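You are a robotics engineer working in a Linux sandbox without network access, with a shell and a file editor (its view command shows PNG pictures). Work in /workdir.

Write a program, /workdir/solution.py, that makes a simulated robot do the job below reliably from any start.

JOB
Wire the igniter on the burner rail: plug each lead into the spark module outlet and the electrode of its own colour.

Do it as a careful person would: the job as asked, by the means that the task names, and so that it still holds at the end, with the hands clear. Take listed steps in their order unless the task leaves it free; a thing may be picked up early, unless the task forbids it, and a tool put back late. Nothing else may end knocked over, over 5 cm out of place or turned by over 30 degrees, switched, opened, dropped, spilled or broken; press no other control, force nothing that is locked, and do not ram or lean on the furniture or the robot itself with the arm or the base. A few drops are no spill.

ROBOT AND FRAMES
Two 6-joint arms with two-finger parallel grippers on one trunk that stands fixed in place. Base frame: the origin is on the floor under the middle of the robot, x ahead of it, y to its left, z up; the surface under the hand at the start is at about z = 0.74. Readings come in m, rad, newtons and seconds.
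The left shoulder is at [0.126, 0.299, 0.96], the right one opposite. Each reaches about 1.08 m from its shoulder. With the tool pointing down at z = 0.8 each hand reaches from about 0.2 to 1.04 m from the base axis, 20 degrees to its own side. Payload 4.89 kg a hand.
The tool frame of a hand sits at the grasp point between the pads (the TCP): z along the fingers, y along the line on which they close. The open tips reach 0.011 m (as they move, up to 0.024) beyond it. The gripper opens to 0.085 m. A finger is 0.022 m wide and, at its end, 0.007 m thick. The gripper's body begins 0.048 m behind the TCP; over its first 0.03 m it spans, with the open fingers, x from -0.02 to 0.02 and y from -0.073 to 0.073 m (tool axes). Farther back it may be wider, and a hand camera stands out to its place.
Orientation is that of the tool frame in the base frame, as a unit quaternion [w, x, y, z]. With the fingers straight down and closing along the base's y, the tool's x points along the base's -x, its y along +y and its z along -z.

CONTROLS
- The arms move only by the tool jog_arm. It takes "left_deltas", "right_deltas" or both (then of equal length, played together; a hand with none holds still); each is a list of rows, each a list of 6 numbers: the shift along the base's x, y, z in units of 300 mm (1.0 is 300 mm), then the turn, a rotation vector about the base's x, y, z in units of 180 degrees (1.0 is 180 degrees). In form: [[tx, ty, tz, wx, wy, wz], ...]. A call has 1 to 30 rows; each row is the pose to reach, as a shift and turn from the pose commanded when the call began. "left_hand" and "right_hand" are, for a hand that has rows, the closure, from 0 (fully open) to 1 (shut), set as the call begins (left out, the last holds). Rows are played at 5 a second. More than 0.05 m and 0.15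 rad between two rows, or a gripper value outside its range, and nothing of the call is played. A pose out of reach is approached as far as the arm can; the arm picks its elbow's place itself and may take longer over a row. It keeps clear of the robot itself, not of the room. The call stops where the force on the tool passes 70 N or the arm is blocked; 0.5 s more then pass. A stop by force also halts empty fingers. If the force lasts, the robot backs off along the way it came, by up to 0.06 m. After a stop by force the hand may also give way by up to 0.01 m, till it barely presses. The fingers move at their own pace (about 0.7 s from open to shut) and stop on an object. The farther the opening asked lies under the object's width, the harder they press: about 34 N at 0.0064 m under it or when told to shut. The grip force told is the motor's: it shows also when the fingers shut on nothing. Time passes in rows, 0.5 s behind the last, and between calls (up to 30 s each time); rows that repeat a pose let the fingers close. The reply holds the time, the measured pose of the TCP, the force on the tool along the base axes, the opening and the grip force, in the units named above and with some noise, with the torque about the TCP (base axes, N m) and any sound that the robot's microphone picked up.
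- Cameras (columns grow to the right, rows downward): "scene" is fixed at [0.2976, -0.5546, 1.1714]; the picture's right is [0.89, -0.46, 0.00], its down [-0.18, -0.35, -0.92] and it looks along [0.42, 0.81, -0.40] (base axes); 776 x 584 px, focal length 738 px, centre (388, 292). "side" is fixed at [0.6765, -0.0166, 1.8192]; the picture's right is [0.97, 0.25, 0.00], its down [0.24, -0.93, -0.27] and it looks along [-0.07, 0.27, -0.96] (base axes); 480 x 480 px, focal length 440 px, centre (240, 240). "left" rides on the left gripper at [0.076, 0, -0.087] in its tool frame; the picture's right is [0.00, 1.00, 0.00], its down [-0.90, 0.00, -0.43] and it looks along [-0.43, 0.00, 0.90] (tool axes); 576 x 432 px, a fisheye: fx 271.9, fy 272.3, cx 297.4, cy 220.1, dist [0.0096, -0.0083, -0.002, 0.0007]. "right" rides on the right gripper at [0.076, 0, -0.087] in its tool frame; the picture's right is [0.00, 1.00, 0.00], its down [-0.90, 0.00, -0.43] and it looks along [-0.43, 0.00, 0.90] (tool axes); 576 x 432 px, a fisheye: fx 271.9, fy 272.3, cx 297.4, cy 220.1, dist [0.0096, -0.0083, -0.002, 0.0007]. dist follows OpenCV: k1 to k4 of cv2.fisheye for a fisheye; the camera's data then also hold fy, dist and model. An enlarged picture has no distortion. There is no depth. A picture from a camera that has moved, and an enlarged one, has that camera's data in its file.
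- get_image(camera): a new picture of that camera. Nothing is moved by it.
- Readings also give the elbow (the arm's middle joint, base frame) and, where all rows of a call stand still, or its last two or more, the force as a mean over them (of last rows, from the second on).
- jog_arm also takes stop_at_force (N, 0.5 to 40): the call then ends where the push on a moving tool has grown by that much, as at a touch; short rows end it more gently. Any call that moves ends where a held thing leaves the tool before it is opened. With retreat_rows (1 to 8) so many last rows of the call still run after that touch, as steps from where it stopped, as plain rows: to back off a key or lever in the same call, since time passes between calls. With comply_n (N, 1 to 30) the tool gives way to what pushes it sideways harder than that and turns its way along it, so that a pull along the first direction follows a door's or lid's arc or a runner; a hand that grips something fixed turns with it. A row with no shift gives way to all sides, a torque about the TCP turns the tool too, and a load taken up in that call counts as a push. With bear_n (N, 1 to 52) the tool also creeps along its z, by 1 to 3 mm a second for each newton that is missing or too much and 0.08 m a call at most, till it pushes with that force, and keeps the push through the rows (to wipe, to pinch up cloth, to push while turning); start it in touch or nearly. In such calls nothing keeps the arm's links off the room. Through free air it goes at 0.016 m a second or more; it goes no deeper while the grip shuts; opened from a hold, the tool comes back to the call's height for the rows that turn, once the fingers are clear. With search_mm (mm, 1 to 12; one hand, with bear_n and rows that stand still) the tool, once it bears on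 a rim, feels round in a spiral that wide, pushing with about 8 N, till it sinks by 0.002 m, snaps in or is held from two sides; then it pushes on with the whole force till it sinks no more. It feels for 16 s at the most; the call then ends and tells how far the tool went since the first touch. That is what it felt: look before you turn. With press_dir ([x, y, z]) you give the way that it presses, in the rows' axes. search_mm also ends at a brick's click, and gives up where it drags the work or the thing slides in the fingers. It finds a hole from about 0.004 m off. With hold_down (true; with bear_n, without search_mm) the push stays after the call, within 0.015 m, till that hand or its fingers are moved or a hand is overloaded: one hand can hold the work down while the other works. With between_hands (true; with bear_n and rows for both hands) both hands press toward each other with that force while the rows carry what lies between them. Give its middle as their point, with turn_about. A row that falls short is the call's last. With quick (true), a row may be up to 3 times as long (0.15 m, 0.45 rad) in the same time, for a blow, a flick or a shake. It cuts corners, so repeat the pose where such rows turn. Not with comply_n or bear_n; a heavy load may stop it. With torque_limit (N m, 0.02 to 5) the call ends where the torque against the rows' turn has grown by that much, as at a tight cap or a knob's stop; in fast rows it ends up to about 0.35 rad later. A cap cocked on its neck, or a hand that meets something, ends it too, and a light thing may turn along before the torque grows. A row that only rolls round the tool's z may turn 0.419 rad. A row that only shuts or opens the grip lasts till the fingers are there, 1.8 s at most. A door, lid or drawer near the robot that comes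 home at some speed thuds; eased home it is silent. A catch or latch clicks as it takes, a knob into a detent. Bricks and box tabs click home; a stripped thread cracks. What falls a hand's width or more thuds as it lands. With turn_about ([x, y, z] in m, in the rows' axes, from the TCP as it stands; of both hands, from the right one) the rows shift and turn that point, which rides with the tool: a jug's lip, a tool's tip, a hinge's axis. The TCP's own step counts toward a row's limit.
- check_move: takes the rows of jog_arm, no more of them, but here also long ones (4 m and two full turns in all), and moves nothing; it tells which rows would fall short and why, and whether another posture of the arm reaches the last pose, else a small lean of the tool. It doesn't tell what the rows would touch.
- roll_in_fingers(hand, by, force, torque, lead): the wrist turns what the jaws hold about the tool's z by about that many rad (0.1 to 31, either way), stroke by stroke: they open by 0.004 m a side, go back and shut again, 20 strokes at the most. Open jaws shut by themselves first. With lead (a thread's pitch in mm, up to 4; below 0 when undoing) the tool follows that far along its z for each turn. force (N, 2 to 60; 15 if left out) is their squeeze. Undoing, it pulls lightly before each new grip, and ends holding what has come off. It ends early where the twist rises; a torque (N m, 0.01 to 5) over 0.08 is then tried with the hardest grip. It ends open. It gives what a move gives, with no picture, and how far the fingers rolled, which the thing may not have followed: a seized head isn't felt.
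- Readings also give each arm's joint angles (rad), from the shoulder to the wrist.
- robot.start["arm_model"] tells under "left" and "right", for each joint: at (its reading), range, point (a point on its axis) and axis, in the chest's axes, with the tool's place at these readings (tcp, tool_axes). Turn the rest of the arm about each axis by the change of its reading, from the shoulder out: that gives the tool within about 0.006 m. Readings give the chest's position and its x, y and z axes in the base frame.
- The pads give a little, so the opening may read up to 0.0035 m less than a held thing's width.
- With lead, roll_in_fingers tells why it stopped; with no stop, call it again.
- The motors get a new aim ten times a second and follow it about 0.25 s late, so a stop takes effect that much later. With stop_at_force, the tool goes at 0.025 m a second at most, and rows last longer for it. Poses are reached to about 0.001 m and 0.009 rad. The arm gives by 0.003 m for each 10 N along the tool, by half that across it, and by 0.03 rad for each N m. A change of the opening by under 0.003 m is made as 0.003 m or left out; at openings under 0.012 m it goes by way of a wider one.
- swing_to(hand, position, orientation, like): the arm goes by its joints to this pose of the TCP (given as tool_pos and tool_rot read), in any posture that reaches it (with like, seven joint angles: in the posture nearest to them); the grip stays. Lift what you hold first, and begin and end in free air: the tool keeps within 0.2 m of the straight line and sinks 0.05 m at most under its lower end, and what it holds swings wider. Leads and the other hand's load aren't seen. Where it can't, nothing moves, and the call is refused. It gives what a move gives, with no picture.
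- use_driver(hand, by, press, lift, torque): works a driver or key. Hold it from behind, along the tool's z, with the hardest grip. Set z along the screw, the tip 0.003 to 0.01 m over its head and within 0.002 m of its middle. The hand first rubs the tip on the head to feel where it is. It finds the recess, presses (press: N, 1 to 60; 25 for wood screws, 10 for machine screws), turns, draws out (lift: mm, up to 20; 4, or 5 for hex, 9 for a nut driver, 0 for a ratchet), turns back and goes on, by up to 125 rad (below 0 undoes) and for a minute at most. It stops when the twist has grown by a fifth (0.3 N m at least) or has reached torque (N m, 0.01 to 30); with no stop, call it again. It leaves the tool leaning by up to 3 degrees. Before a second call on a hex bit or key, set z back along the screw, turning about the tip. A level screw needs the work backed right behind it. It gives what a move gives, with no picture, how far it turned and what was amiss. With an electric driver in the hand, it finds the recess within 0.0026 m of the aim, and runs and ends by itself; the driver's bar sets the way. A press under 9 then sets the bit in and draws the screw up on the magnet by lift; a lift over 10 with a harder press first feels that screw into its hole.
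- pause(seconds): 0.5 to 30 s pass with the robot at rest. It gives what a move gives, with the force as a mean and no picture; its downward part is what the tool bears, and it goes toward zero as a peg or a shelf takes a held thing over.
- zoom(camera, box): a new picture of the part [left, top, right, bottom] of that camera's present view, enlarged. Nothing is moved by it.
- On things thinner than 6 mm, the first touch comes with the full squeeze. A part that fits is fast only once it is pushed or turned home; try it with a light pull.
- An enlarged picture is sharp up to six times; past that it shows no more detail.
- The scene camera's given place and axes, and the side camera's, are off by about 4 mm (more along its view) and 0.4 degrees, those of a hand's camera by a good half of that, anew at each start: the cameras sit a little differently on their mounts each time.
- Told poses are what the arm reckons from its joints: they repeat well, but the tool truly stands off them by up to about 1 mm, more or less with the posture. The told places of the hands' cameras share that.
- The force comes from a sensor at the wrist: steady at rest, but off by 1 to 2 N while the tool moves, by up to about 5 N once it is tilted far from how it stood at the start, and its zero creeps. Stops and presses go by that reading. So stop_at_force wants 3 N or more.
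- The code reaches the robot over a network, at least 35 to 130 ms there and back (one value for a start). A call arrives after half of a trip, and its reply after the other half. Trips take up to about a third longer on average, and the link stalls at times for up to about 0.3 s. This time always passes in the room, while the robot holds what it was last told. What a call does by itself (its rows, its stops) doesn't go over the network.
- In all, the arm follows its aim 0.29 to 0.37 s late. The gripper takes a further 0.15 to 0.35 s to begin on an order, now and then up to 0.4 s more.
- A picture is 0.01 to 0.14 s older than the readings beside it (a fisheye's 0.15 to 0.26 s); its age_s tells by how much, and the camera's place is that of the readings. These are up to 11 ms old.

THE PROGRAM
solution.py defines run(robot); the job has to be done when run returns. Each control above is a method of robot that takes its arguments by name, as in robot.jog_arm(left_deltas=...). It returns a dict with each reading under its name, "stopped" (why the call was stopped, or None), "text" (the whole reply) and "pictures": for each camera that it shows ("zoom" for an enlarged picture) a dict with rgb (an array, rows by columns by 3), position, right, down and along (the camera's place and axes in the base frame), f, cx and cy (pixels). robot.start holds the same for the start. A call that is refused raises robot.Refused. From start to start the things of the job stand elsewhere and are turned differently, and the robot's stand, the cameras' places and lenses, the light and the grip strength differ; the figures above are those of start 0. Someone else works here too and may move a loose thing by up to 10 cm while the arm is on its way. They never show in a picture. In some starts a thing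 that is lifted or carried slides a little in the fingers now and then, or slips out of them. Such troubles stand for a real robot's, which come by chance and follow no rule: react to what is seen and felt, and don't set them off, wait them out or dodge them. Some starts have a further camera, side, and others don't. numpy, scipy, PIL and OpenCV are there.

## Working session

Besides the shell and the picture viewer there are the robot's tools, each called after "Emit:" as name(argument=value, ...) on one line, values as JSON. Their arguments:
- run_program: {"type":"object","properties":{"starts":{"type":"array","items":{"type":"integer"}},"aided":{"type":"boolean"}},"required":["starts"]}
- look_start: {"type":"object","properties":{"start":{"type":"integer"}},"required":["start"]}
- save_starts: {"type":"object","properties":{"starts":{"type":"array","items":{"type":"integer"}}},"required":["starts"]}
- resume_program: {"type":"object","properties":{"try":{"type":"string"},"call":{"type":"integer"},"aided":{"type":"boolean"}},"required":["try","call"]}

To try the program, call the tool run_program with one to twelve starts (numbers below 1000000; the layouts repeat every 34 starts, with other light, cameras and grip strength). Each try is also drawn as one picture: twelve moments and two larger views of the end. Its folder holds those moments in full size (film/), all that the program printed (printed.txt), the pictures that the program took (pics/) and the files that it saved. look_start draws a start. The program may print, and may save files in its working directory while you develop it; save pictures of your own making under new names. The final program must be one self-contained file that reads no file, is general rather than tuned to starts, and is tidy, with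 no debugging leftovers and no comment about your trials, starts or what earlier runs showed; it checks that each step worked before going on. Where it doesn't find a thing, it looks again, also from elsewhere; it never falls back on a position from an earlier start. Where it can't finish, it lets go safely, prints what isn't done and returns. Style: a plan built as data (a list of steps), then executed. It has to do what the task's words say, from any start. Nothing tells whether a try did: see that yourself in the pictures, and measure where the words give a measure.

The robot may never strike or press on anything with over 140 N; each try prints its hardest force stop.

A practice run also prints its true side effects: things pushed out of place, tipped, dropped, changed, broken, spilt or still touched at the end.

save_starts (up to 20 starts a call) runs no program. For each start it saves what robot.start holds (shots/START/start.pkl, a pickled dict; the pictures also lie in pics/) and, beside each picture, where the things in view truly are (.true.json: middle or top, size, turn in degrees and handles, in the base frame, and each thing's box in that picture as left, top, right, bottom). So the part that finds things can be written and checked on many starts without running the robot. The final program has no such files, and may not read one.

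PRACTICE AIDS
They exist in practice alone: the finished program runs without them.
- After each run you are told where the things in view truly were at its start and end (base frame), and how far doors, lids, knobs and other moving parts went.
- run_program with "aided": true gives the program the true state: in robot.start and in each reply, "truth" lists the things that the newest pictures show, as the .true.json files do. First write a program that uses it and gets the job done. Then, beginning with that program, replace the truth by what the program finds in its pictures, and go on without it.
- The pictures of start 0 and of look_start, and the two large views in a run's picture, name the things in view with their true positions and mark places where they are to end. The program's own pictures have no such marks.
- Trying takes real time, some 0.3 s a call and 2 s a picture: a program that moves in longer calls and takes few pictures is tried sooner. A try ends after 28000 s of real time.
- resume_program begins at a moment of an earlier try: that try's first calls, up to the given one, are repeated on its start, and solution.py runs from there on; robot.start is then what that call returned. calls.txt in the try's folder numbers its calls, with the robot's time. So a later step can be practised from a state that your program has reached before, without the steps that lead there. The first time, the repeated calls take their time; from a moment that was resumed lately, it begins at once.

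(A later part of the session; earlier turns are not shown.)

```bash
cd /workdir; ls; wc -l src/*.py dev/*; cat build.sh; cat src/a_head.py src/b_picture.py src/c_rail.py
```

```text
__pycache__
build.sh
dev
m1.png
m2.png
pics
runs
shots
solution.py
src
start0
summ.py
   75 src/a_head.py
   99 src/b_picture.py
  148 src/c_rail.py
  144 src/d_plug.py
  165 src/e_arm.py
  123 src/f_bench.py
  352 src/g_job.py
   34 dev/base.py
   20 dev/c1.py
   29 dev/c2.py
   37 dev/cam.py
   87 dev/hook.py
   30 dev/kin.py
   13 dev/lib.py
   25 dev/m1.py
    8 dev/mont.py
   19 dev/p1.py
   41 dev/p2.py
    9 dev/p3.py
   90 dev/p4.py
   91 dev/p5.py
   20 dev/r1.py
    8 dev/sh.py
    3 dev/sum.sh
   15 dev/t.py
   18 dev/t_det.py
   43 dev/t_plug.py
   16 dev/t_prof.py
   30 dev/t_prof2.py
   24 dev/t_rail.py
   10 dev/trim.py
   15 dev/w1.py
 1841 total
#!/bin/sh
cd /workdir
if [ "$1" = final ]; then cat src/*.py > solution.py; else cat src/*.py dev/hook.py > solution.py; fi
python -m py_compile solution.py && wc -l solution.py
"""Wire the igniter: plug each lead into the outlet and the electrode of its colour.

The left hand does the work and looks with its own camera. A lying plug is taken with the
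fingers leaning back over its cord, so that a quarter turn of the wrist stands it on its pin.
"""
from contextlib import suppress
from dataclasses import dataclass
from functools import cache, cached_property
from itertools import permutations, product

import cv2
import numpy as np
from scipy import ndimage
from scipy.optimize import least_squares
from scipy.spatial.transform import Rotation

COLOURS = ("red", "green", "blue", "yellow")
UP = np.array([0.0, 0.0, 1.0])
TABLE_HEIGHT = 0.74

# The rail in its own axes: x from the outlets to the burners, z up from the sockets' mouths.
SOCKET_HEIGHT = 0.0525
SOCKETS = np.array([[-0.065, 0.034 * k, 0.0] for k in (-1.5, -0.5, 0.5, 1.5)]
                   + [[0.007, 0.076 * k, 0.0] for k in (-1.5, -0.5, 0.5, 1.5)])
ROWS = {"outlet": (0, 1, 2, 3), "electrode": (4, 5, 6, 7)}
HOLE_RADIUS = 0.003
RAIL_PARTS = ([((0.0, 0.0, -0.0445), (0.2, 0.31, 0.016)), ((-0.07, 0.0, -0.02), (0.046, 0.142, 0.04))]
              + [((x, y, -0.02), (width, width, 0.04)) for x, width in ((0.007, 0.02), (0.06, 0.05))
                 for y in SOCKETS[4:, 1]])
TRAY_SIZE, TRAY_RIM, TRAY_WALL, TRAY_FLOOR = (0.24, 0.27), 0.014, 0.007, 0.004

# A plug's outline as (distance behind the body's front face, radius) for its three parts.
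PIN_LENGTH, BODY_LENGTH, BODY_RADIUS = 0.014, 0.027, 0.0065
PIN = ((-0.014, 0.0008), (-0.0125, 0.0018), (0.0, 0.0018))
BODY = ((0.0, 0.0052), (0.0011, 0.0065), (0.026, 0.0065), (0.028, 0.0035))
SLEEVE = ((0.028, 0.0035), (0.036, 0.00255))
COLOURED = 0.29

# The gripper: its pads' half width, and how far their tips reach past the TCP when nearly shut.
FULL_OPENING, PAD, FINGERTIP = 0.085, 0.011, 0.0237
OPENINGS = (0.03, 0.022)
GRASP_DEPTHS = (0.007, 0.006, 0.005, 0.0035)
LEANS = np.radians((45, 50, 40, 35, 30, 25, 20, 10, 0, -15, -30))
SIDE_TURNS = (0.0, 0.35, -0.35, 0.7, -0.7, 1.05, -1.05)

CRUISE = 0.17  # height over the table at which the TCP passes over all cords
HOVER = 0.06  # height of a carried pin over the sockets
WALL_MARGIN = 0.04
PARKING = np.array([0.38, -0.45, 1.1])


def unit(v):
    return v / np.maximum(np.linalg.norm(v, axis=-1, keepdims=True), 1e-12)


def turn(vector):
    return Rotation.from_rotvec(vector).as_matrix()


def yawed(angle):
    return turn([0.0, 0.0, angle])


def heading(angle):
    return np.array([np.cos(angle), np.sin(angle), 0.0])


def wrapped(angle):
    return (angle + np.pi) % (2 * np.pi) - np.pi


def grid(*axes):
    return np.stack(np.meshgrid(*axes, indexing="ij"), -1)


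# ---------------------------------------------------------------- pictures

def table_white(rgb):
    """The camera's colour cast, from the bright and nearly grey pixels."""
    pixels = rgb.reshape(-1, 3).astype(float)
    top = pixels.max(1)
    grey = (top - pixels.min(1) < 0.35 * top) & (top < 250) & (top > 0.55 * np.percentile(top, 95))
    if grey.sum() < 200:
        return np.ones(3)
    return np.median(pixels[grey] / pixels[grey].mean(1, keepdims=True), axis=0)


def excess(rgb, colour):
    """By how much a colour stands out in pixels."""
    r, g, b = np.moveaxis(rgb, -1, 0)
    if colour == "red":
        amount = r - np.maximum(g, b) - 0.6 * np.abs(g - b)
    elif colour == "green":
        amount = 1.4 * (g - np.maximum(r, b))
    elif colour == "blue":
        amount = b - 0.5 * (r + g) - 0.8 * np.maximum(r - g, 0)
    else:
        amount = np.minimum(1.5 * g - b - 0.5 * r, r - b - 2 * np.maximum(g - r, 0))
    return np.maximum(amount, 0)


class Picture:
    """A white-balanced picture with its camera model."""

    def __init__(self, data, white=None):
        white = table_white(data["rgb"]) if white is None else white
        self.rgb = cv2.GaussianBlur(data["rgb"].astype(np.float32), (0, 0), 0.7) / white.astype(np.float32)
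        self.position = np.array(data["position"], float)
        u, _, vt = np.linalg.svd(np.array([data["right"], data["down"], data["along"]], float))
        self.axes = u @ vt
        self.focal = np.array([data["f"], data.get("fy", data["f"])], float)
        self.centre = np.array([data["cx"], data["cy"]], float) - 0.5
        self.dist = np.array(data["dist"], float) if data.get("model") == "fisheye" else None
        self.maps = {}

    def remount(self, tool_axes, error):
        """Correct the camera's place by a shift and a turn, given in the tool's axes."""
        self.position = self.position + tool_axes @ error[:3]
        self.axes = self.axes @ turn(tool_axes @ error[3:]).T
        return self

    def bend(self, angle):
        return 1 + angle ** 2 * np.polyval(self.dist[::-1], angle ** 2)

    def project(self, points):
        local = (np.asarray(points) - self.position) @ self.axes.T
        if self.dist is None:
            scale = 1 / np.maximum(local[..., 2], 1e-4)
        else:
            off_axis = np.maximum(np.hypot(local[..., 0], local[..., 1]), 1e-9)
            angle = np.minimum(np.arctan2(off_axis, local[..., 2]), 1.6)
            scale = angle * self.bend(angle) / off_axis
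        return self.centre + self.focal * local[..., :2] * scale[..., None]

    def rays(self, pixels):
        flat = (np.asarray(pixels, float) - self.centre) / self.focal
        if self.dist is not None:
            bent = np.maximum(np.linalg.norm(flat, axis=-1, keepdims=True), 1e-9)
            angle = bent
            for _ in range(5):
                angle = bent / self.bend(angle)
            flat = flat * np.tan(np.minimum(angle, 1.5)) / bent
        return unit(np.concatenate([flat, np.ones_like(flat[..., :1])], -1)) @ self.axes

    def at_height(self, pixels, z):
        rays = self.rays(pixels)
        return self.position + rays * ((z - self.position[2]) / np.minimum(rays[..., 2:], -1e-3))

    def shows(self, points, margin=0):
        pixels = self.project(points)
        return np.all((pixels >= margin) & (pixels <= np.array(self.rgb.shape[1::-1]) - 1 - margin), axis=-1)

    def strength(self, colour):
        """How much each pixel has of a colour, whatever its shading: about 0.5 on a plug."""
        if colour not in self.maps:
            self.maps[colour] = excess(self.rgb, colour) / (self.rgb.max(2) + 12)
        return self.maps[colour]

    def sample(self, image, points):
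        return read(image, self.project(points))


def read(image, pixels):
    """An image's values at pixel places, 0 outside it."""
    if image.ndim == 3:
        return np.stack([read(image[..., k], pixels) for k in range(image.shape[2])], -1)
    return ndimage.map_coordinates(image, [pixels[..., 1], pixels[..., 0]], order=1)


def ground(z, step):
    """A level grid of points over all that the arms can reach."""
    return grid(np.arange(0.2, 1.25, step), np.arange(-0.7, 1.3, step), [z])[:, :, 0]


# ---------------------------------------------------------------- finding the rail, table and trays

@dataclass
class Rail:
    origin: np.ndarray
    yaw: float

    def to_base(self, points):
        return self.origin + np.asarray(points) @ yawed(self.yaw).T

    @property
    def sockets(self):
        return self.to_base(SOCKETS)


def find_rail(picture, z):
    """How many sockets' coloured patches fit the rail's pattern, and the rail's rough pose."""
    step = 0.0015
    points = ground(z, step)
    pixels = picture.project(points)
    patches = []
    for colour in COLOURS:
        mask = ndimage.binary_fill_holes(read(picture.strength(colour), pixels) > 0.22)
        mask = cv2.morphologyEx(mask.astype(np.uint8), cv2.MORPH_OPEN, np.ones((5, 5), np.uint8))
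        _, _, stats, middles = cv2.connectedComponentsWithStats(mask)
        for (_, _, width, height, area), (column, row) in zip(stats[1:], middles[1:]):
            if area * step ** 2 > 1.2e-4 and max(width, height) * step < 0.045:
                patches.append(complex(*points[0, 0, :2]) + step * complex(row, column))
    patches, layout = np.array(patches), SOCKETS[:, 0] + 1j * SOCKETS[:, 1]
    best, rail = 0.0, None
    for first, second in permutations(patches, 2):
        for a, b in permutations(layout, 2):
            if a.imag < b.imag and abs(abs(second - first) - abs(b - a)) < 0.008:
                spin = np.exp(1j * np.angle((second - first) / (b - a)))
                misses = np.abs((first + spin * (layout - a))[:, None] - patches).min(1)
                votes = np.clip(1.2 - misses / 0.01, 0, 1).sum()
                if votes > best:
                    origin = (first + second - spin * (a + b)) / 2
                    best, rail = votes, Rail(np.array([origin.real, origin.imag, z]), float(np.angle(spin)))
    return best, rail


def socket_colours(pictures, rail):
    """Which socket of each row has which colour."""
    ring = np.array([0.007 * heading(a) for a in np.linspace(0, 2 * np.pi, 12, endpoint=False)])
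    seen = {colour: sum(p.sample(p.strength(colour), rail.sockets[:, None] + ring).mean(1) for p in pictures)
            / len(pictures) for colour in COLOURS}
    found = {}
    for row, members in ROWS.items():
        order = max(permutations(members), key=lambda o: sum(seen[c][k] for c, k in zip(COLOURS, o)))
        found.update({(c, row): k for c, k in zip(COLOURS, order) if seen[c][k] > 0.1})
    return found


def find_holes(picture, rail, colours, reach):
    """The pixels of the open holes that show within reach of where the rail's pose puts them."""
    step, half = 0.0003, 24
    span = np.arange(-half, half + 1) * step
    pattern = np.clip((np.hypot(*np.meshgrid(span, span)) - HOLE_RADIUS) / 0.001 + 0.5, 0, 1).astype(np.float32)
    count = half + int(reach / step)
    span = np.arange(-count, count + 1) * step
    holes = {}
    for (colour, _), index in colours.items():
        if not picture.shows(rail.sockets[index], 12):
            continue
        patch = picture.sample(picture.strength(colour), rail.to_base(SOCKETS[index] + grid(span, span, [0])[:, :, 0]))
        match = cv2.matchTemplate(patch, pattern, cv2.TM_CCOEFF_NORMED)
        row, column = np.unravel_index(match.argmax(), match.shape)
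        window = patch[row:row + 2 * half + 1, column:column + 2 * half + 1]
        if match[row, column] > 0.7 and np.median(window) > 0.15 and 0 < min(row, column) \
                and max(row, column) < len(match) - 1:
            row, column = ndimage.center_of_mass(np.maximum(match - match[row, column] + 0.08, 0))
            shift = np.array([row + half - count, column + half - count, 0]) * step
            holes[index] = picture.project(rail.to_base(SOCKETS[index] + shift))
    return holes


def fit_rail_and_mount(views, rail):
    """The rail's pose and the error of the camera's mount that together explain all holes seen.

    A view is (picture, tool axes, holes). Also returns the misses, in metres.
    """
    def misses(x):
        sockets = Rail(x[:3], x[3]).sockets
        found = []
        for picture, tool_axes, holes in views:
            rays = picture.rays(list(holes.values())) @ turn(tool_axes @ x[7:]).T
            found.append(np.cross(sockets[list(holes)] - picture.position - tool_axes @ x[4:7], rays))
        return np.concatenate(found)

    def errors(x):
        return np.r_[misses(x).ravel() / 0.0005, x[4:7] / 0.003, x[7:] / 0.004]

    x = least_squares(errors, np.r_[rail.origin, rail.yaw, np.zeros(6)], loss="soft_l1", x_scale=0.001).x
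    return Rail(x[:3], x[3]), x[4:], np.linalg.norm(misses(x), axis=1)


def shifted_rail(picture, rail, holes):
    """The rail's pose moved over the table so as to fit the holes of one picture."""
    seen = picture.at_height(list(holes.values()), rail.origin[2])

    def errors(x):
        moved = Rail(rail.origin + [x[0], x[1], 0], rail.yaw + x[2])
        return np.r_[(moved.sockets[list(holes)] - seen)[:, :2].ravel() / 0.0005, x[2] / 0.02]

    x = least_squares(errors, np.zeros(3), loss="soft_l1", x_scale=0.001).x
    return Rail(rail.origin + [x[0], x[1], 0], rail.yaw + x[2])


def find_table(picture, z):
    """The lowest and the highest corner of as much of the table's top as shows."""
    points = ground(z, 0.004)
    rgb = picture.sample(picture.rgb, points)
    top = rgb.max(2)
    grey = (top - rgb.min(2) < 0.2 * top) & (top > 0.5 * np.percentile(picture.rgb.max(2), 95))
    labels, count = ndimage.label(ndimage.binary_opening(grey, np.ones((5, 5))))
    if count == 0:
        return None
    seen = points[labels == 1 + np.bincount(labels.ravel())[1:].argmax()][:, :2]
    return np.percentile(seen, [0.2, 99.8], axis=0)


@dataclass
class Tray:
    middle: np.ndarray
    yaw: float
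    size: np.ndarray


def find_trays(picture, z, table):
    """The trays that show whole and near: brown rectangles on the table."""
    step = 0.0015
    points = ground(z + TRAY_RIM, step)
    r, g, b = np.moveaxis(picture.sample(picture.rgb, points), -1, 0)
    brown = (r - b > 0.24 * (r + 12)) & np.all((points[..., :2] > table[0] + 0.006) & (points[..., :2] < table[1]), -1)
    brown = cv2.morphologyEx(brown.astype(np.uint8), cv2.MORPH_CLOSE, np.ones((3, 3), np.uint8))
    brown = cv2.morphologyEx(ndimage.binary_fill_holes(brown).astype(np.uint8), cv2.MORPH_OPEN,
                             cv2.getStructuringElement(cv2.MORPH_ELLIPSE, (13, 13)))
    trays = []
    for outline in cv2.findContours(brown, cv2.RETR_EXTERNAL, cv2.CHAIN_APPROX_NONE)[0]:
        edge = points[outline[:, 0, 1], outline[:, 0, 0], :2].astype(np.float32)
        middle, size, angle = cv2.minAreaRect(edge)
        if np.abs(np.sort(size) - TRAY_SIZE).max() < 0.02 and np.linalg.norm(middle - picture.position[:2]) < 0.25:
            size = np.array(TRAY_SIZE if size[0] < size[1] else TRAY_SIZE[::-1])
            trays.append(Tray(np.r_[middle, z], np.radians(angle), size))
    return trays
```

```bash
cd /workdir; cat src/d_plug.py src/e_arm.py
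```

```text
# ---------------------------------------------------------------- finding plugs

@dataclass
class Plug:
    """The middle of the body's front face, and the direction from the pin to the cord."""
    front: np.ndarray
    axis: np.ndarray

    def at(self, distance):
        return self.front + np.multiply.outer(distance, self.axis)

    @property
    def yaw(self):
        return np.arctan2(self.axis[1], self.axis[0])

    @property
    def middle(self):
        return self.at(BODY_LENGTH / 2)

    def moved(self, change):
        axis = turn(change[3:]) @ self.axis
        return Plug(self.middle + change[:3] - axis * BODY_LENGTH / 2, axis)


def plug_patches(picture, colour, z):
    """Rays through the near patches of a colour that are as thick as a plug on a table at that height."""
    depth = cv2.distanceTransform((picture.strength(colour) > COLOURED).astype(np.uint8), cv2.DIST_L2, 5)
    rows, columns = np.nonzero(depth > 1.5)
    distance = np.linalg.norm(picture.at_height(np.c_[columns, rows], z) - picture.position, axis=1)
    thick = np.zeros(depth.shape, np.uint8)
    thick[rows, columns] = (depth[rows, columns] * distance / picture.focal[0] > 0.0042) & (distance < 0.55)
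    _, _, stats, middles = cv2.connectedComponentsWithStats(thick)
    return [picture.rays(middle) for middle, area in zip(middles[1:], stats[1:, 4]) if area > 5]


def along_ray(picture, ray, heights):
    return picture.position + ray * ((heights - picture.position[2]) / ray[2])[:, None]


def likeness(picture, colour, fronts, axes):
    """How well plugs at these poses match the picture: 1 where colour fills them and nothing else."""
    inside = [(s, t) for s in (0.002, 0.008, 0.014, 0.02, 0.025) for t in (-0.0045, 0, 0.0045)]
    inside += [(s, 0) for s in (0.03, 0.032, 0.034, 0.037, 0.04)]
    outside = [(s, t) for s in (0.002, 0.014, 0.025) for t in (-0.009, 0.009)]
    outside += [(s, t) for s in (0.034, 0.038) for t in (-0.0058, 0.0058)]
    outside += [(s, t) for s in (-0.007, -0.011) for t in (-0.003, 0, 0.003)]
    along, aside = np.array(inside + outside).T[..., None]
    fronts, axes = fronts[..., None, :], axes[..., None, :]
    points = fronts + along * axes + aside * unit(np.cross(axes, fronts - picture.position))
    filled = np.clip((picture.sample(picture.strength(colour), points) - COLOURED) / 0.14 + 0.5, 0, 1)
    return filled[..., :len(inside)].mean(-1) - filled[..., len(inside):].mean(-1)


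def best_plug(pictures, colour, middles, rises):
    """Of all plugs about these middles, turned any way, the one most like the pictures."""
    way, rise = np.moveaxis(grid(np.radians(np.arange(0, 360, 7.5)), np.radians(rises)).reshape(-1, 2), -1, 0)
    axes = np.c_[np.cos(way) * np.cos(rise), np.sin(way) * np.cos(rise), np.sin(rise)]
    fronts = np.reshape(middles, (-1, 1, 1, 3)) - axes * np.array([0.011, 0.0135, 0.016])[:, None, None]
    axes = np.broadcast_to(axes, fronts.shape).reshape(-1, 3)
    fronts = fronts.reshape(-1, 3)
    scores = np.mean([likeness(picture, colour, fronts, axes) for picture in pictures], axis=0)
    return scores.max(), Plug(fronts[scores.argmax()], axes[scores.argmax()])


def plug_on_ray(picture, colour, ray, z):
    """The likeliest plug that a single picture shows along a ray, over a table at that height."""
    return best_plug([picture], colour, along_ray(picture, ray, z + np.array([0.011, 0.025, 0.045])), (0, 35, 60))


def outline(picture, plug):
    """Points on the outline of a plug's body and sleeve, with the outward directions in the picture."""
    first = unit(np.cross(plug.axis, plug.front - picture.position))
    angles = np.linspace(0, 2 * np.pi, 72, endpoint=False)[:, None]
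    circle = np.cos(angles) * first + np.sin(angles) * np.cross(plug.axis, first)
    parts = []
    for part in (BODY, SLEEVE, PIN):
        points = np.concatenate([plug.at(s) + radius * circle for s, radius in part])
        points = points[cv2.convexHull(picture.project(points).astype(np.float32), returnPoints=False).ravel()]
        parts.append(np.r_[points, points[:1]])
    hulls = [picture.project(points).astype(np.float32) for points in parts]
    spacing = 0.0007 * picture.focal[0] / np.linalg.norm(plug.middle - picture.position)
    found = []
    for k in (0, 1):
        run = np.r_[0, np.cumsum(np.linalg.norm(np.diff(hulls[k], axis=0), axis=1))]
        for length in np.arange(0.5 * spacing, run[-1], spacing):
            i = np.searchsorted(run, length) - 1
            point = parts[k][i] + (parts[k][i + 1] - parts[k][i]) * (length - run[i]) / (run[i + 1] - run[i])
            dx, dy = unit(hulls[k][i + 1] - hulls[k][i])
            pixel = tuple(map(float, picture.project(point)))
            hidden = any(cv2.pointPolygonTest(hulls[j], pixel, True) > -spacing for j in range(3) if j != k)
            if not hidden and (point - plug.front) @ plug.axis < SLEEVE[-1][0] - 0.001:
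                found.append(np.r_[point, dy, -dx])
    return np.array(found)[:, :3], np.array(found)[:, 3:]


def edges(picture, colour, plug, reach, held):
    """Outline points of a plug, each with the normal of a plane through the camera and the true edge."""
    points, outward = outline(picture, plug)
    if held:
        along = (points - plug.front) @ plug.axis
        aside = (points - plug.front) @ unit(np.cross(plug.axis, plug.front - picture.position))
        free = (along < 0.003) | (np.abs(aside) < 0.0052)
        points, outward = points[free], outward[free]
    scale = picture.focal[0] / np.linalg.norm(plug.middle - picture.position)
    steps = np.arange(-reach * scale - 3, reach * scale + 3.01, 0.5)
    pixels = picture.project(points)
    rgb = read(picture.rgb, pixels[:, None] + steps[:, None] * outward[:, None])
    amount = excess(rgb, colour)
    strength = amount / (rgb.max(2) + 12)
    fall = -ndimage.gaussian_filter1d(amount, 2.0, axis=1, order=1, mode="nearest")
    within = ndimage.shift(strength, (0, 6), order=0, mode="nearest")
    beyond = ndimage.shift(strength, (0, -6), order=0, mode="nearest")
    fall = np.maximum(fall, 0) * np.clip((within - beyond) / 0.15, 0, 1) * (within > COLOURED)
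    peak = (fall * np.exp(-0.5 * (steps / steps[-1]) ** 2)).argmax(1)
    near = fall * (np.abs(np.arange(len(steps)) - peak[:, None]) <= 3)
    seen = near.sum(1) > 1.5
    pixels = (pixels + outward * (near @ steps / np.maximum(near.sum(1), 1e-9))[:, None])[seen]
    tangent = outward[seen] @ [[0, 1], [-1, 0]]
    return points[seen], unit(np.cross(picture.rays(pixels), picture.rays(pixels + tangent))), len(points)


def fit_plug(pictures, colour, plug, held=False, doubt=(0.01, 0.5)):
    """Fit a plug to its outlines. Returns it and the share of each outline that it explains.

    doubt is how far (m, rad) the given pose may be off.
    """
    start = plug
    for reach in (0.003, 0.003, 0.0015, 0.001, 0.0006, 0.0006):
        seen = [edges(picture, colour, plug, reach, held) for picture in pictures]
        points, normals = (np.concatenate([s[k] for s in seen]) for k in (0, 1))
        gaps = [np.sum((s[0] - picture.position) * s[1], 1) for s, picture in zip(seen, pictures)]
        slopes = np.c_[normals, np.cross(points - plug.middle, normals)]
        prior = 1 / np.repeat(doubt, 3)
        drift = np.r_[plug.middle - start.middle, np.cross(start.axis, plug.axis)]
        change = np.zeros(6)
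        for _ in range(6):
            misses = np.concatenate(gaps) + slopes @ change
            weights = 1 / 0.0003 / np.sqrt(1 + (misses / (reach / 4)) ** 2)
            change = np.linalg.lstsq(np.r_[slopes * weights[:, None], np.diag(prior)],
                                     -np.r_[np.concatenate(gaps) * weights, drift * prior], rcond=None)[0]
        plug = plug.moved(change)
    return plug, np.array([np.sum(np.abs(gap) < 0.0005) / s[2] for gap, s in zip(gaps, seen)])




# ---------------------------------------------------------------- the arm

class Trouble(Exception):
    """A step did not work out."""


class Lost(Trouble):
    """A thing was not found, although it was looked for everywhere."""


@dataclass
class Pose:
    """A place of the TCP. The fingers lean by pitch from straight down towards the heading yaw."""
    position: np.ndarray
    yaw: float
    pitch: float

    @cached_property
    def axes(self):
        return yawed(self.yaw) @ turn([0.0, -self.pitch, 0.0]) * [-1.0, 1.0, -1.0]

    def shifted(self, shift):
        return Pose(self.position + shift, self.yaw, self.pitch)

    def at_height(self, z):
        return self.shifted((z - self.position[2]) * UP)

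    def blend(self, goal, share):
        return Pose(self.position + share * (goal.position - self.position),
                    self.yaw + share * (goal.yaw - self.yaw), self.pitch + share * (goal.pitch - self.pitch))

    def way_to(self, goal, step=0.04, angle=0.13):
        turning = np.hypot(goal.yaw - self.yaw, goal.pitch - self.pitch)
        count = int(max(np.linalg.norm(goal.position - self.position) / step, turning / angle)) + 1
        return [self.blend(goal, k / count) for k in range(1, count + 1)]

    def to_base(self, plug):
        return Plug(self.position + self.axes @ plug.front, self.axes @ plug.axis)

    def to_tool(self, plug):
        return Plug((plug.front - self.position) @ self.axes, plug.axis @ self.axes)


class Arm:
    def __init__(self, robot, side):
        self.robot, self.side, self.reply = robot, side, robot.start
        model = robot.start["arm_model"][side]
        chest, chest_axes = np.array(robot.start["chest position"]), np.array(robot.start["chest axes"])
        self.turning = [k for k, (low, high) in enumerate(model["range"]) if high > low]
        self.zero, self.limits, points, axes = (np.array(model[key])[self.turning]
                                                for key in ("at", "range", "point", "axis"))
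        self.points = chest + np.r_[points, [model["tcp"]]] @ chest_axes
        self.joint_axes = unit(axes @ chest_axes)
        self.tool_axes = (np.array(model["tool_axes"]) @ chest_axes).T
        self.trust_readings()

    def reading(self, name):
        return np.array(self.reply[f"{self.side}_{name}"])

    @property
    def measured(self):
        return self.reading("tool_pos"), Rotation.from_quat(np.roll(self.reading("tool_rot"), -1)).as_matrix()

    @property
    def gap(self):
        return float(self.reading("finger_gap"))

    def trust_readings(self):
        position, self.axes = self.measured
        yaw = np.arctan2(-self.axes[0, 1], self.axes[1, 1])
        self.pose = self.unwound(Pose(position, yaw, np.arctan2(-self.axes[2, 0], -self.axes[2, 2])))

    def unwound(self, pose):
        """The same pose with its yaw within half a turn of the arm's own bearing."""
        x, y, _ = pose.position - self.points[1]
        bearing = np.arctan2(y, x)
        return Pose(pose.position, bearing + wrapped(pose.yaw - bearing), pose.pitch)

    def chain(self, angles):
        """The joints' points with the TCP, the joints' axes and the tool's axes."""
        total, points, axes = np.eye(3), [self.points[0]], []
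        turns = turn(self.joint_axes * (angles - self.zero)[:, None])
        for axis, link, own in zip(self.joint_axes, np.diff(self.points, axis=0), turns):
            axes.append(total @ axis)
            total = total @ own
            points.append(points[-1] + total @ link)
        return np.array(points), np.array(axes), total @ self.tool_axes

    def joints_at(self, goal):
        """Where the joints are once the arm has gone to a pose, or None if it is out of easy reach."""
        angles = self.reading("joint angles")[self.turning]
        way = self.pose.way_to(self.unwound(goal), 0.06, 0.25)
        for pose in way + way[-1:] * 6:
            points, axes, tool_axes = self.chain(angles)
            miss = np.r_[pose.position - points[-1], 0.3 * Rotation.from_matrix(pose.axes @ tool_axes.T).as_rotvec()]
            slopes = np.c_[np.cross(axes, points[-1] - points[:-1]), 0.3 * axes].T
            change = np.linalg.solve(slopes.T @ slopes + 1e-4 * np.eye(len(angles)), slopes.T @ miss)
            angles = np.clip(angles + np.clip(change, -0.4, 0.4), *(self.limits + [0.05, -0.05]).T)
        return points if np.linalg.norm(miss) < 0.0005 and angles[2] > 0.3 else None

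    def jog(self, rows, opening=None, **options):
        if opening is not None:
            options[f"{self.side}_hand"] = 1 - opening / FULL_OPENING
        self.reply = self.robot.jog_arm(**{f"{self.side}_deltas": np.array(rows).tolist()}, **options)
        return not self.reply["stopped"]

    def move(self, goal, opening=None, guard=None, rest=0, step=0.04):
        """Go straight to a pose and stay for rest rows. False if a push of guard N or the like stops it."""
        way = self.pose.way_to(self.unwound(goal), step)
        way += way[-1:] * rest
        options = {"stop_at_force": guard} if guard else {}
        for first in range(0, len(way), 22):
            part = way[first:first + 22]
            rows = [np.r_[(pose.position - self.pose.position) / 0.3,
                          Rotation.from_matrix(pose.axes @ self.axes.T).as_rotvec() / np.pi] for pose in part]
            if not self.jog(rows, opening, **options):
                self.trust_readings()
                return False
            self.pose, self.axes = part[-1], part[-1].axes
        if np.linalg.norm(self.measured[0] - self.pose.position) > (0.002 if rest else 0.015):
            self.trust_readings()
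        return True

    def grip(self, opening):
        self.jog(np.zeros((1, 6)), opening)

    def press(self, force, search):
        """Press down, feeling round for a hole. Tells whether something snapped in."""
        self.jog(np.zeros((11, 6)), bear_n=force, search_mm=search, press_dir=[0, 0, -1])
        self.trust_readings()
        return "heard: snap" in self.reply["text"]


class Eye:
    """The camera on an arm's hand."""

    def __init__(self, arm):
        self.arm, self.white, self.error = arm, None, np.zeros(6)
        self.lens = Picture(arm.robot.start["pictures"][arm.side])
        position, axes = arm.measured
        self.lens.position, self.lens.axes = (self.lens.position - position) @ axes, self.lens.axes @ axes

    def viewpoint(self, target, distance, yaw, pitch, aside=0.0):
        """The pose that shows a point just clear of the fingers, aside of them by that slope."""
        pose = Pose(target, yaw, pitch)
        return pose.shifted(-pose.axes @ (self.lens.position + distance * unit(np.array([-0.18, aside, 1.0]))))

    def develop(self, data):
        if self.white is None:
            self.white = table_white(data["rgb"])
        return Picture(data, self.white).remount(self.arm.measured[1], self.error)

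    def whole(self):
        return self.develop(self.arm.robot.get_image(camera=self.arm.side)["pictures"][self.arm.side])

    def close(self, target, radius):
        """An enlarged picture of what lies within a radius of a point."""
        position, axes = self.arm.measured
        local = (target - position) @ axes
        half = np.clip(self.lens.focal[0] * np.arctan(radius / np.linalg.norm(local - self.lens.position)), 48, 150)
        middle = np.clip(self.lens.project(local), half, np.array(self.lens.rgb.shape[1::-1]) - half)
        box = [int(edge) for edge in np.r_[middle - half, middle + half]]
        return self.develop(self.arm.robot.zoom(camera=self.arm.side, box=box)["pictures"]["zoom"])
```

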